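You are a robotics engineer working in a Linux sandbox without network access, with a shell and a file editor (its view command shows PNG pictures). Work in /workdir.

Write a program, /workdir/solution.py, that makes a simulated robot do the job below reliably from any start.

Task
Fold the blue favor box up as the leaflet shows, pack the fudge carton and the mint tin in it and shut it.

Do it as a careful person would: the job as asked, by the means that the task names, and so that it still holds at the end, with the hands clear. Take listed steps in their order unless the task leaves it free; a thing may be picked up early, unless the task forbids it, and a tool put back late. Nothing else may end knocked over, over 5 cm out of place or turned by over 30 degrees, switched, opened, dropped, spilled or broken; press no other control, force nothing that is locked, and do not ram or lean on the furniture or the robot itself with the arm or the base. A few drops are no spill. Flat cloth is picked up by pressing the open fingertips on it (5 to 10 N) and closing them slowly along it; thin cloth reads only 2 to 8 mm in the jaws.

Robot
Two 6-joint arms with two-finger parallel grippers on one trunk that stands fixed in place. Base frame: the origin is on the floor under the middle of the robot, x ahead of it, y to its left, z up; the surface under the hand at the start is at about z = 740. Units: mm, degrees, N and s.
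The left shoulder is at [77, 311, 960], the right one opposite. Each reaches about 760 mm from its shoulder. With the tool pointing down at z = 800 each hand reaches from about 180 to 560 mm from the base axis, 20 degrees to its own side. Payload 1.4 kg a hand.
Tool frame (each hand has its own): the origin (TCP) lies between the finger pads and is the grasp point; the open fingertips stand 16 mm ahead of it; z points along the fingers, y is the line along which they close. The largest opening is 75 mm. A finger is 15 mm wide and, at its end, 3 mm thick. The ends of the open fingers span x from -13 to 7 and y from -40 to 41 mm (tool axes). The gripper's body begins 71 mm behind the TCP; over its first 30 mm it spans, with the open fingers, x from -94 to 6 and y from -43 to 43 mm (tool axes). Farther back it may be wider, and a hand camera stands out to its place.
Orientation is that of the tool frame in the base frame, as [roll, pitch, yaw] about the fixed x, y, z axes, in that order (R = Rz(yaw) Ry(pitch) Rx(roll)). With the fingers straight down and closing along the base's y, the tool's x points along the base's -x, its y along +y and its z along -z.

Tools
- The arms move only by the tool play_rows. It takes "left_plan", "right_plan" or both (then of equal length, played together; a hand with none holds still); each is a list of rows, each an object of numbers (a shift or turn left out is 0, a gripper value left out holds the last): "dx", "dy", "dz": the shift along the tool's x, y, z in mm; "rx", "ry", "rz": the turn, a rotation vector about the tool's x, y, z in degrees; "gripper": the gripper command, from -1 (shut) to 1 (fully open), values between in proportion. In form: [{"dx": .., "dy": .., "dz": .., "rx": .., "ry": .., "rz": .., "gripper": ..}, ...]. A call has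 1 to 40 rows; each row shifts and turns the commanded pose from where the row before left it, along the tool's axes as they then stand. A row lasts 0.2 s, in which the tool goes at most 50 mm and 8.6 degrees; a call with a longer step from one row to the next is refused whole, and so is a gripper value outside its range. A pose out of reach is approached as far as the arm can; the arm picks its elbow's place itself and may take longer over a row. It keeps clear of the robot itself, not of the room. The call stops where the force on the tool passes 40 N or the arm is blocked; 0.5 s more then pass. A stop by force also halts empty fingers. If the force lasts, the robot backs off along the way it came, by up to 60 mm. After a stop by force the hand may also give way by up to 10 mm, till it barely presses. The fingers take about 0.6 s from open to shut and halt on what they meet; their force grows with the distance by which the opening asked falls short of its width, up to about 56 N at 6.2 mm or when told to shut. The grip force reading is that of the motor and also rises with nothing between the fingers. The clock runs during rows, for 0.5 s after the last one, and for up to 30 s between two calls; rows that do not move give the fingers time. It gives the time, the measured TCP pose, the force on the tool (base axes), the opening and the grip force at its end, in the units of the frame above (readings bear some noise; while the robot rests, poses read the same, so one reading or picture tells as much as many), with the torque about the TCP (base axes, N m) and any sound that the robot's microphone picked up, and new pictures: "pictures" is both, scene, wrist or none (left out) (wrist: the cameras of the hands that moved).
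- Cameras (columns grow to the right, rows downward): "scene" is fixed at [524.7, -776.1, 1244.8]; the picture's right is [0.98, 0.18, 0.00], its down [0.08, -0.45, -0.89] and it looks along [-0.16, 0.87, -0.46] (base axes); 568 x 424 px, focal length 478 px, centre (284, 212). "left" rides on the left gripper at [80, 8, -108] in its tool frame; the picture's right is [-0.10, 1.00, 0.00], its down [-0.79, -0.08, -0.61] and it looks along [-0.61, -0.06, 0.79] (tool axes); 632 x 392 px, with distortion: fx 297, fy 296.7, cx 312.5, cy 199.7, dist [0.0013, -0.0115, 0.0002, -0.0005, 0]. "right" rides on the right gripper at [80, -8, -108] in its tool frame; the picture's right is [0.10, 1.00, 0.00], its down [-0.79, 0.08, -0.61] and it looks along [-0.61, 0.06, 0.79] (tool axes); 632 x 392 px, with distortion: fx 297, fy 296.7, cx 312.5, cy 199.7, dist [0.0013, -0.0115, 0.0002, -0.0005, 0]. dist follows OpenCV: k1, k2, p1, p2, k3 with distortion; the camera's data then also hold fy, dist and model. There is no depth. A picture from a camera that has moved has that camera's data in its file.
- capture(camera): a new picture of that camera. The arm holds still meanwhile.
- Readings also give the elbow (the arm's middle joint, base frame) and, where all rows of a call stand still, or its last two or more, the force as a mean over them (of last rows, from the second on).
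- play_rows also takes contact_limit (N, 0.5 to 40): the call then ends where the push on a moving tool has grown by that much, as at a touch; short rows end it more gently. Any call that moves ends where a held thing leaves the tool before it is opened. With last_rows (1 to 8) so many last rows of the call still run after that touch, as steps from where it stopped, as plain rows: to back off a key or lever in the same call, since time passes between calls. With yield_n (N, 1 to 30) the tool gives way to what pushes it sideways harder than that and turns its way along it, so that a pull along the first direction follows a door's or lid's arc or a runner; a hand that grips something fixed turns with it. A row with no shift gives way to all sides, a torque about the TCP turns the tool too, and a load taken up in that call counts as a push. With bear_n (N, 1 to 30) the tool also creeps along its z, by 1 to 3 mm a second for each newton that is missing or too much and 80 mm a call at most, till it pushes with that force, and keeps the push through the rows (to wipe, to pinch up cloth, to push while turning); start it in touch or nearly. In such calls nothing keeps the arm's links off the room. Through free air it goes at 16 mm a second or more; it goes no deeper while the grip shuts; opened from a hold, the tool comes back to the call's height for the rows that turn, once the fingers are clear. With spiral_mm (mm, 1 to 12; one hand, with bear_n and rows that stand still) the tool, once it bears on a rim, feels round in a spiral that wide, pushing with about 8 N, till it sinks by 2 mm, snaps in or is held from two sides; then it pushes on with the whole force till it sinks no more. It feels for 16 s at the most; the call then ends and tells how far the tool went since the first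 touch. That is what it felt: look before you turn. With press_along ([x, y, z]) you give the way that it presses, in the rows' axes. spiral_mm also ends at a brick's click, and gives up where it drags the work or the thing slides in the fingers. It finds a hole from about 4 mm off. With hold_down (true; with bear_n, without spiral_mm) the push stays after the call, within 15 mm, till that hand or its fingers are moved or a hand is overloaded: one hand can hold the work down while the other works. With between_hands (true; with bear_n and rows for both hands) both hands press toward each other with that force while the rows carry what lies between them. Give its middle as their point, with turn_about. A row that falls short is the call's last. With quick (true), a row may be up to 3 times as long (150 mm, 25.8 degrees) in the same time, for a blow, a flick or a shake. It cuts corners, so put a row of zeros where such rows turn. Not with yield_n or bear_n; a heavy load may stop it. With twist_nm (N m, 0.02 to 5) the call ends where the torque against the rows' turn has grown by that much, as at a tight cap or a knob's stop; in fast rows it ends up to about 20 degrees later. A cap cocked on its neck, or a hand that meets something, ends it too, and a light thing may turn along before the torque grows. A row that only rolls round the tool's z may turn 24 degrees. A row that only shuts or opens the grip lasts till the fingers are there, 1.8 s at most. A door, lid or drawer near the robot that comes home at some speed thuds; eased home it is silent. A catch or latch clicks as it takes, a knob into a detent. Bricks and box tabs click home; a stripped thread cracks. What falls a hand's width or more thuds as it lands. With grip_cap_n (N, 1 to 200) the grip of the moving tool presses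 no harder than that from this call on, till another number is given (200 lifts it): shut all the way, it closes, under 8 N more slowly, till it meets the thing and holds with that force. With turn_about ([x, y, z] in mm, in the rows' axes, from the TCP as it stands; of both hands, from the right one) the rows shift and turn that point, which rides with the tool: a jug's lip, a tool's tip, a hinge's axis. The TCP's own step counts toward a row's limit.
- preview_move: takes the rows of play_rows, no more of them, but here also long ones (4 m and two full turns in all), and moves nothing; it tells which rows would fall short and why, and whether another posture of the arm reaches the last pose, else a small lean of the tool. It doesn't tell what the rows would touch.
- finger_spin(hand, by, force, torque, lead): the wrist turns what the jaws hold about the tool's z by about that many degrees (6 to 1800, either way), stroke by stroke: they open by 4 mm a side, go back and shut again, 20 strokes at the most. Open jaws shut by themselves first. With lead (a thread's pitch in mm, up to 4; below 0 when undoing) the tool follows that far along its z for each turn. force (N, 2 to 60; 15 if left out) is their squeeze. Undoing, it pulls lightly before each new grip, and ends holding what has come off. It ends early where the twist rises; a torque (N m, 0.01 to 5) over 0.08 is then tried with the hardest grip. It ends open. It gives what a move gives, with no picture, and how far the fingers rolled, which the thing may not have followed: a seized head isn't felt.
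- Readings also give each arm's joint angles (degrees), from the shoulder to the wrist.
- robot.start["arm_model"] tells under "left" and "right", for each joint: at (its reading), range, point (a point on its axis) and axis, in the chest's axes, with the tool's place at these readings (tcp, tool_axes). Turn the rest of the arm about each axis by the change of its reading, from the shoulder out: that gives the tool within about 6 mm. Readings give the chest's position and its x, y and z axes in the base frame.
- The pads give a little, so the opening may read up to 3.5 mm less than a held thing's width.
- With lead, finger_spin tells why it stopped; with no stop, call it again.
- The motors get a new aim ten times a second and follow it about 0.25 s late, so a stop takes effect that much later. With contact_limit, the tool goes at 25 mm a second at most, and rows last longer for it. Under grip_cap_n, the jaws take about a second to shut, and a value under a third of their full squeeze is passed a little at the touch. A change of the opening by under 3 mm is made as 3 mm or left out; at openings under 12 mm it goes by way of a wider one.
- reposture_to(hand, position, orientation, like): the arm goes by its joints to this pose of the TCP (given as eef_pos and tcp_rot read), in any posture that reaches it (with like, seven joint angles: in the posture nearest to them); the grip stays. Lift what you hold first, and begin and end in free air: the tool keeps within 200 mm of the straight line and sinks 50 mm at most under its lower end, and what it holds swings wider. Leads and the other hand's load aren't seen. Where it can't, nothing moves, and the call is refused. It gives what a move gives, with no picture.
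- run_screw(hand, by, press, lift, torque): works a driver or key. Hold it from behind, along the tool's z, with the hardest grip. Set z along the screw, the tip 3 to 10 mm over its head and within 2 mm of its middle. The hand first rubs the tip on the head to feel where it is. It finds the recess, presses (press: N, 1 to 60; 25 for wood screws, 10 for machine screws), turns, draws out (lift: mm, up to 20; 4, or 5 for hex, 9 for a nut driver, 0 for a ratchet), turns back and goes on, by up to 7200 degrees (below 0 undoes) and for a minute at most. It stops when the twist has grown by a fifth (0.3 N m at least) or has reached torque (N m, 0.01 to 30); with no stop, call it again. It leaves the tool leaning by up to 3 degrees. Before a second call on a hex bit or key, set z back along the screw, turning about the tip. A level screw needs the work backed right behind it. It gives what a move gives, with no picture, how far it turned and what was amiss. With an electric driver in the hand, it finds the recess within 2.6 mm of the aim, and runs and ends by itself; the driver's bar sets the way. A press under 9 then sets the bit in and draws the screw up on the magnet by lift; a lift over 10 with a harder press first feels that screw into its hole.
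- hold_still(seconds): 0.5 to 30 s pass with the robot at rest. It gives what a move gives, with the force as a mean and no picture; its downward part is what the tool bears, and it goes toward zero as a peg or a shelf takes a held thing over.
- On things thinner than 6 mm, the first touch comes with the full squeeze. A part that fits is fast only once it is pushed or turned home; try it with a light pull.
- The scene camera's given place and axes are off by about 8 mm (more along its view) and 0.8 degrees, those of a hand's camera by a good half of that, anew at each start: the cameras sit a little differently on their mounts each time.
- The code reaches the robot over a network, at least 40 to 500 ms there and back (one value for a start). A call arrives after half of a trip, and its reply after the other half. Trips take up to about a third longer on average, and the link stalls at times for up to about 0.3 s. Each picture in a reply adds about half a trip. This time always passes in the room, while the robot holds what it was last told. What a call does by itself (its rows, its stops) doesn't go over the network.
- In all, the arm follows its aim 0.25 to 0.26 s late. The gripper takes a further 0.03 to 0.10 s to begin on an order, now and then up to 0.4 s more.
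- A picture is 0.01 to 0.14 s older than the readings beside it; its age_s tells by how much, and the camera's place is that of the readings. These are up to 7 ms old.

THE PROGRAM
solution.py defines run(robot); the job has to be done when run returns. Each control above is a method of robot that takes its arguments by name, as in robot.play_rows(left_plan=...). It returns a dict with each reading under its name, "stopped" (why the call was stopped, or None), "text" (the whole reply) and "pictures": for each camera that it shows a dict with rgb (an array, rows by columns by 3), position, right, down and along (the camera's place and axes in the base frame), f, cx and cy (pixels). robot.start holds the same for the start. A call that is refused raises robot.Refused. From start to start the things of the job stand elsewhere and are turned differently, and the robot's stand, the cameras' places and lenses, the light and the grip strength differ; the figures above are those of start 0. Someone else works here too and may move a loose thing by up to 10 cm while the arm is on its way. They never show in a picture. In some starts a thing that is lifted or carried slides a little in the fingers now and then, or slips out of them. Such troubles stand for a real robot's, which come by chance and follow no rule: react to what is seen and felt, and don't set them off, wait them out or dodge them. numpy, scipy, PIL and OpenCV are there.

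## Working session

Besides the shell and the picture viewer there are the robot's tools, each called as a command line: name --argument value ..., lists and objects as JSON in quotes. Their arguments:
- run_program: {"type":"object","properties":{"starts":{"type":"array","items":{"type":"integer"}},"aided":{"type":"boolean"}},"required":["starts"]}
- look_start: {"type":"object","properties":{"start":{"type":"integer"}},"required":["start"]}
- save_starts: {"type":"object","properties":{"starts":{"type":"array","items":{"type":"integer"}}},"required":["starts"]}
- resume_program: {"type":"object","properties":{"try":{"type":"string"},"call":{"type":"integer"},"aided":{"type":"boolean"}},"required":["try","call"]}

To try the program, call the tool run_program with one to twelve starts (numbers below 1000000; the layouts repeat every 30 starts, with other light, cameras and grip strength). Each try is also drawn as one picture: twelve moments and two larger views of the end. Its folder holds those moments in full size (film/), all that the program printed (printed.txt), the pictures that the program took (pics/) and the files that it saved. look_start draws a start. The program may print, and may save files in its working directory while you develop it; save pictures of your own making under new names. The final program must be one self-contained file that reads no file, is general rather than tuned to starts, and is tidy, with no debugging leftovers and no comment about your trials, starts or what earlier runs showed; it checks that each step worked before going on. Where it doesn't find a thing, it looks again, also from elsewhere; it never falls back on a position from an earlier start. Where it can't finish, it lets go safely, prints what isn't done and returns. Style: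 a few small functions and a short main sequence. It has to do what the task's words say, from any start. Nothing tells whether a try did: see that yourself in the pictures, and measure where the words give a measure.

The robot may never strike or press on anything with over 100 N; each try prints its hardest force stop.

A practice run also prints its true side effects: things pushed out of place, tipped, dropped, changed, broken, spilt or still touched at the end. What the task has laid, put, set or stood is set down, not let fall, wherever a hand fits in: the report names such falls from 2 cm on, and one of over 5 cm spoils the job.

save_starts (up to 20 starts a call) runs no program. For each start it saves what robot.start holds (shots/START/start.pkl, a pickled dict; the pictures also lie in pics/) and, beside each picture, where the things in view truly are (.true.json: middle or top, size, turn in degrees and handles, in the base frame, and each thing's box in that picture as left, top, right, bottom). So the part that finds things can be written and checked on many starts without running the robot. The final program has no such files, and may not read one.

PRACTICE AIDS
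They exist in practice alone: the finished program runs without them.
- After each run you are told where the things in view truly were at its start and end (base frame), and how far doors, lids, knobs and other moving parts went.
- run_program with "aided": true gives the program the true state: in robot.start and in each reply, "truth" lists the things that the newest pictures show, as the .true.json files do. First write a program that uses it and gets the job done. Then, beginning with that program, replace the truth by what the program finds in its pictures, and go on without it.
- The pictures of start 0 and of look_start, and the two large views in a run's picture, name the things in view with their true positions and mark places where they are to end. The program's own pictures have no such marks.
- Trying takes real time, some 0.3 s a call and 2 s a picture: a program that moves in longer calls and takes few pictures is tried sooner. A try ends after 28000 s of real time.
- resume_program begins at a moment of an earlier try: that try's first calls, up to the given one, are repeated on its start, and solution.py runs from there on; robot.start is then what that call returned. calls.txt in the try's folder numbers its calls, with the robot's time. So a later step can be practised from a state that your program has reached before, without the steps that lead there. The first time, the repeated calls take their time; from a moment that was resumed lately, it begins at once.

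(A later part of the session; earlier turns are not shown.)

View /workdir/v/m.png

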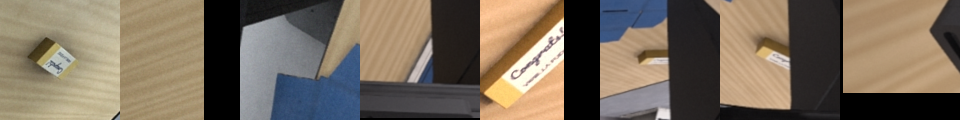

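```bash
cd /workdir && ls runs/045_start0 && for r in 033 038 039 045 046 047 048 054 056 057 059; do echo "== $r"; sed -n '/^def main/,/^RESUME=/p' runs/${r}_start0/solution.py | grep -v '^RESUME' | tail -n +2; done; cat runs/045_start0/log.txt | cut -c1-170 | head -24
```

```text
calls.txt
film
film.png
log.pkl
log.txt
mark_back.pkl
mark_rolled.pkl
pics
printed.txt
solution.py
== 033
    N=['left side','right side','left front ear','right front ear']
    crease(g,*g.frame(0,-86.5,0,1),51.3,112,148,N); park(g); g.mark('side1')
    crease(g,*g.frame(0,86.5,0,-1),51.3,112,148,N); park(g); g.say('end',None,[],N); g.mark('side2')
    carry(g,(345,80),90); g.say('carried',None,[],N); g.mark('carried')
    f,W,H=g.frame(0,0,-1,0); hold(g,H,f,90); ear(g,f,W,1,-1,125,N); ear(g,f,W,-1,-1,125,N); rise(g,[H]); park(g); g.say('ears',None,[],N); g.mark('ears')
== 038
    N=['left side','right side','left front ear','right front ear','front wall','wall top','inner wall']
    f,W,H=g.frame(0,0,-1,0); hold(g,H,f,90); ear(g,f,W,1,-1,150,N[:4]); ear(g,f,W,-1,-1,150,N[:4]); rise(g,[H]); park(g); g.say('ears',None,[],N); g.mark('ears')
    f,W,H=g.frame(61.5,0,-1,0); hold(g,H,f,82); raise_chain(g,f,W,N[4:]); g.mark('lifted')
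    roll(g,f,W,N); rise(g,[H]); park(g); g.say('rolled',None,[],N); g.mark('rolled')
== 039
    N=['left side','right side','left front ear','right front ear','front wall','wall top','inner wall']
    f,W,H=g.frame(61.5,0,-1,0); hold(g,H,f,82); raise_chain(g,f,W,N[4:]); g.mark('lifted')
    roll(g,f,W,N); rise(g,[H]); park(g); g.say('rolled',None,[],N); g.mark('rolled')
== 045
    N=['left side','right side','front wall','wall top','inner wall']
    f,W,H=g.frame(61.5,0,-1,0)
    roll(g,f,W,N); rise(g,[H]); park(g); g.say('rolled',None,[],N); g.mark('rolled')
    N=['left side','right side','left back ear','right back ear']
    f,W,H=g.frame(0,0,-1,0); hold(g,H,f,200); ear(g,f,W,1,1,149,N); ear(g,f,W,-1,1,149,N); rise(g,[H]); park(g); g.say('ears',None,[],N); g.mark('back')
== 046
    N=['left side','right side','left back ear','right back ear']
    f,W,H=g.frame(0,0,-1,0); hold(g,H,f,200); ear(g,f,W,-1,1,149,N); f,W,H=g.frame(0,0,-1,0); ear(g,f,W,1,1,149,N); rise(g,[H]); park(g); g.say('ears',None,[],N); g.mark('back')
== 047
    carry(g,(480,0),0); g.say('carried'); g.mark('A2')
    N=['left lid wing','right lid wing']
    crease(g,*g.frame(-185.5,-82,0,1),45,92,155,90,N); park(g); g.say('wing',None,[],N)
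    crease(g,*g.frame(-185.5,82,0,-1),45,92,155,90,N); park(g); g.say('wing',None,[],N); g.mark('wings')
    carry(g,(346,150),90); g.say('carried'); g.mark('B2'); N=['lid flap','lid']
    crease(g,*g.frame(-225.6,0,1,0),44.4,100,150,140,N,-20); park(g); g.say('flap',None,[],N); g.mark('flap')
== 048
    pass
    N=['left lid wing','right lid wing']
    crease(g,*g.frame(-185.5,-82,0,1),45,92,155,90,N); park(g); g.say('wing',None,[],N)
    crease(g,*g.frame(-185.5,82,0,-1),45,92,155,90,N); park(g); g.say('wing',None,[],N); g.mark('wings')
    carry(g,(346,150),90); g.say('carried'); g.mark('B2'); N=['lid flap','lid']
    crease(g,*g.frame(-225.6,0,1,0),44.4,100,150,140,N,-20); park(g); g.say('flap',None,[],N); g.mark('flap')
== 054
    N=['lid flap','lid']
    shift(g,g.R,np.r_[g.T['mint tin']['centre'][:2],TABLE+5],0,np.array([300,-450,TABLE+5]),0); park(g); g.mark('C')
    crease(g,*g.frame(-225.6,0,1,0),44.4,70,105,140,N,-20); park(g); g.say('flap',None,[],N); g.mark('flap')
    N=['back wall','lid','lid flap','left lid wing','left back ear']
    f,W,H=g.frame(-61.5,0,1,0); hold(g,H,f,48,0,35); raise_back(g,f,W,N,[((10,40,45),0),((12,80,15),4),((50,45,12),0),((91,8,10),8),((55,38,20),0)])
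    g.go({W:[f([0,-130,200],rot(X,20)@rot(Y,-30))]},v=30,w=8); rise(g,[H]); g.say('up',None,[],N); g.mark('raised')
    f,W,H=g.frame(-61.5,0,1,0); shut(g,f,W,H,N); g.say('end',None,[],N)
== 056
    N=['lid flap','lid']
    crease(g,*g.frame(-225.6,0,1,0),44.4,70,88,120,N,-20); park(g); g.say('flap',None,[],N); g.mark('flap')
    N=['back wall','lid','lid flap','left lid wing','left back ear']
    f,W,H=g.frame(-61.5,0,1,0); hold(g,H,f,55,0,35); raise_back(g,f,W,N,[((30,5,62),0),((60,6,45),0),((88,8,25),8),((40,3,75),0),((28,2,102),4),((40,2,65),0)])
    g.mark('raised'); shut(g,f,W,H,N); g.say('end',None,[],N)
== 057
    N=['back wall','lid','lid flap','left lid wing','left back ear']
    f,W,H=g.frame(-61.5,0,1,0); hold(g,H,f,55,0,35); raise_back(g,f,W,N,[((30,5,62),0),((55,6,52),0),((75,6,40),6),((40,2,60),0)])
    g.mark('raised'); set_lid(g,f,W,N); g.go({H:[H.goal,f([0,120,100],rot(X,-35))]},v=12); g.say('free',f,[],N); g.mark('set')
    f,W,H=g.frame(-61.5,0,1,0); shut(g,f,W,H,N); tuck(g,f,W,H,N); g.say('end',None,[],N)
== 059
    N=['back wall','lid','lid flap']
    f,W,H=g.frame(-61.5,0,1,0); shut(g,f,W,H,N); tuck(g,f,W,H,N); g.say('end',None,[],N)
low w56 I[-105.   40.] l[  -4. -130.   28.] g[-131.   32.] E[-0.  1.] box347,80,741,-270,0 ls=86 rs=86 fw=42 wt=1 iw=1
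up 45 w56 I[-73.  63.] l[  2. -98.  51.] g[-101.   50.] E[ 0. -0.] box347,80,741,-270,0 ls=86 rs=86 fw=47 wt=1 iw=1
up 65 w56 I[-40.  85.] l[  2. -65.  72.] g[-70.  72.] E[-1.  2.] box347,80,741,-270,0 ls=86 rs=86 fw=66 wt=2 iw=2
up 85 w56 I[-7. 92.] l[  4. -33.  80.] g[-35.  81.] E[1. 1.] box347,80,741,-270,0 ls=86 rs=86 fw=86 wt=3 iw=2
over 20 w56 I[14. 90.] l[  3. -12.  80.] g[-14.  82.] E[ 4. -2.] box347,80,741,-270,0 ls=86 rs=86 fw=90 wt=14 iw=12
over 40 w56 I[25. 84.] l[ 3. -1. 76.] g[-2. 77.] E[ 3. -3.] box347,80,741,-270,0 ls=86 rs=86 fw=91 wt=31 iw=13
over 60 w56 I[35. 71.] l[ 2.  8. 66.] g[ 7. 69.] E[ 2. -5.] box346,80,741,-270,0 ls=86 rs=86 fw=91 wt=52 iw=13
over 80 w56 I[39. 59.] l[ 3. 12. 55.] g[12. 58.] E[ 1. -5.] box346,80,741,-270,0 ls=87 rs=87 fw=91 wt=72 iw=13
over 90 w56 I[39. 53.] l[ 2. 11. 50.] g[13. 52.] E[ 1. -6.] box346,80,741,-270,0 ls=88 rs=88 fw=91 wt=78 iw=15
down 15 w48 I[40. 45.] l[ 2. 16. 44.] g[18. 44.] E[ 2. -7.] box346,80,741,-270,0 ls=88 rs=88 fw=91 wt=80 iw=26
down 30 w41 I[40. 35.] l[ 1. 20. 35.] g[19. 36.] E[ 1. -6.] box346,80,741,-270,0 ls=89 rs=89 fw=91 wt=89 iw=30
down 45 w35 I[33. 27.] l[ 2. 16. 27.] g[16. 28.] E[ 1. -4.] box346,80,741,-270,0 ls=90 rs=90 fw=91 wt=94 iw=40
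lost
near w23 I[21. 23.] l[ 3. 10. 23.] g[10. 24.] E[1. 0.] box347,80,741,-270,0 ls=90 rs=90 fw=90 wt=97 iw=58
pinch w8 I[ 8. 26.] l[ 3.  4. 26.] g[ 4. 25.] E[1. 1.] box347,80,741,-270,0 ls=88 rs=89 fw=90 wt=70 iw=110
cap 14.4 w9 I[ 9. 26.] l[ 2.  4. 26.] g[ 4. 25.] E[1. 1.] box347,80,741,-270,0 ls=88 rs=89 fw=90 wt=71 iw=110
SOUND heard: click, click
press 10 w9 I[ 7. 22.] l[ 2.  2. 22.] g[ 4. 20.] E[  0. -11.] box347,80,741,-270,0 ls=89 rs=89 fw=90 wt=80 iw=100
press 22 w9 I[6. 6.] l[3. 2. 6.] g[ 4. 20.] E[ -0. -14.] box347,80,741,-270,0 ls=89 rs=89 fw=90 wt=84 iw=97
open w40 I[22.  7.] l[3. 2. 7.] g[ 4. 18.] E[-0.  6.] box347,80,741,-270,0 ls=89 rs=89 fw=90 wt=83 iw=96
rolled box347,80,741,-270,0 ls=89 rs=89 fw=90 wt=83 iw=96
MARK rolled 134 t 283.2
gripped 2.1 l[80. 88. 25.] g[91. 34.] E[0. 2.] box355,81,742,88,0 ls=90 rs=89 lbe=22 rbe=-11
ear 100 -3.8 l[66. 58. 28.] g[52. 34.] E[-1.  3.] box361,83,747,87,1 ls=88 rs=89 lbe=93 rbe=-11
```

```bash
cd /workdir && cat dry.py d4.py | head -70
```

```text
import types
exec(open('lib2.py').read()); exec(open('steps.py').read())
log=lambda *a:None
ST=pickle.load(open('shots/0/start.pkl','rb'))
KS=np.array([[-95.5,34.3,-82.5,6.7],[-28.8,43.3,-73.5,9.6],[-22.1,-10.5,-25.7,8.4],[91,6.8,-128.5,12.2],[-37.5,-1.2,-154.2,27]]); KT=np.r_[KS,KS[:3]*[1,-1,1,1],[[0,0,10,8]]]
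def balls(a,q):
    p,R,P,A=a.fk(q,True); C=p+(KT[:,:3]*[1,a.sign,1])@R.T
    return np.r_[C,[P[3],P[4]+A[4]*30.9,P[4]-A[4]*27.7,(P[3]+P[4])/2]],np.r_[KT[:,3],49.2,33.3,34.7,30.1]
class Dry(Rig):
    def __init__(s,c,yaw):
        s.L=Arm(ST,'left'); s.R=Arm(ST,'right'); s.T={'box':dict(centre=[*c,741],yaw=yaw+90,tilt=0)}; s.m=(99,); s.gap=(999,); s.tag=''; s.last={'time':0}
        for a in (s.L,s.R):
            def step(p,R,F,k,a=a,old=a.step):
                r=old(p,R,F,k); s.check(a); return r
            a.step=step
    def check(s,a):
        m=np.minimum(a.qd-a.rng[:,0],a.rng[:,1]-a.qd); m[2]=a.qd[2]-15
        s.m=min(s.m,(round(m.min()),a.side,int(m.argmin())+1,s.tag))
        (A,ra),(B,rb)=balls(s.L,s.L.qc),balls(s.R,s.R.qc)
        s.gap=min(s.gap,(round((np.linalg.norm(A[:,None]-B[None],axis=2)-ra[:,None]-rb).min()),s.tag))
    def play(s,plans,*a,**k):
        for x in (s.L,s.R): x.q=x.qd.copy()
    def say(s,tag,*a,**k): s.tag=tag
    def wait(s,t): pass
    def shot(s,*a): pass
def trial(c,yaw,fn):
    g=Dry(c,yaw)
    try: park(g); g.m=(99,); fn(g)
    except Failed as e: return str(e)[:75]+' after '+g.tag
    return g.m,g.gap
import sys
exec(open('dry.py').read()); exec(open('body.py').read()); Dry.mark=lambda s,n:None
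old=Dry.__init__
def ini(s,c,yaw):
    old(s,c,yaw); s.T.update({'back wall':{'now':42},'lid':{'now':10},'lid flap':{'now':55}})
Dry.__init__=ini

for yaw in (90,100,115):
 for x in (300,350):
  for y in (-20,30,80):
    print(yaw,x,y,trial((x,y),yaw,main))
```

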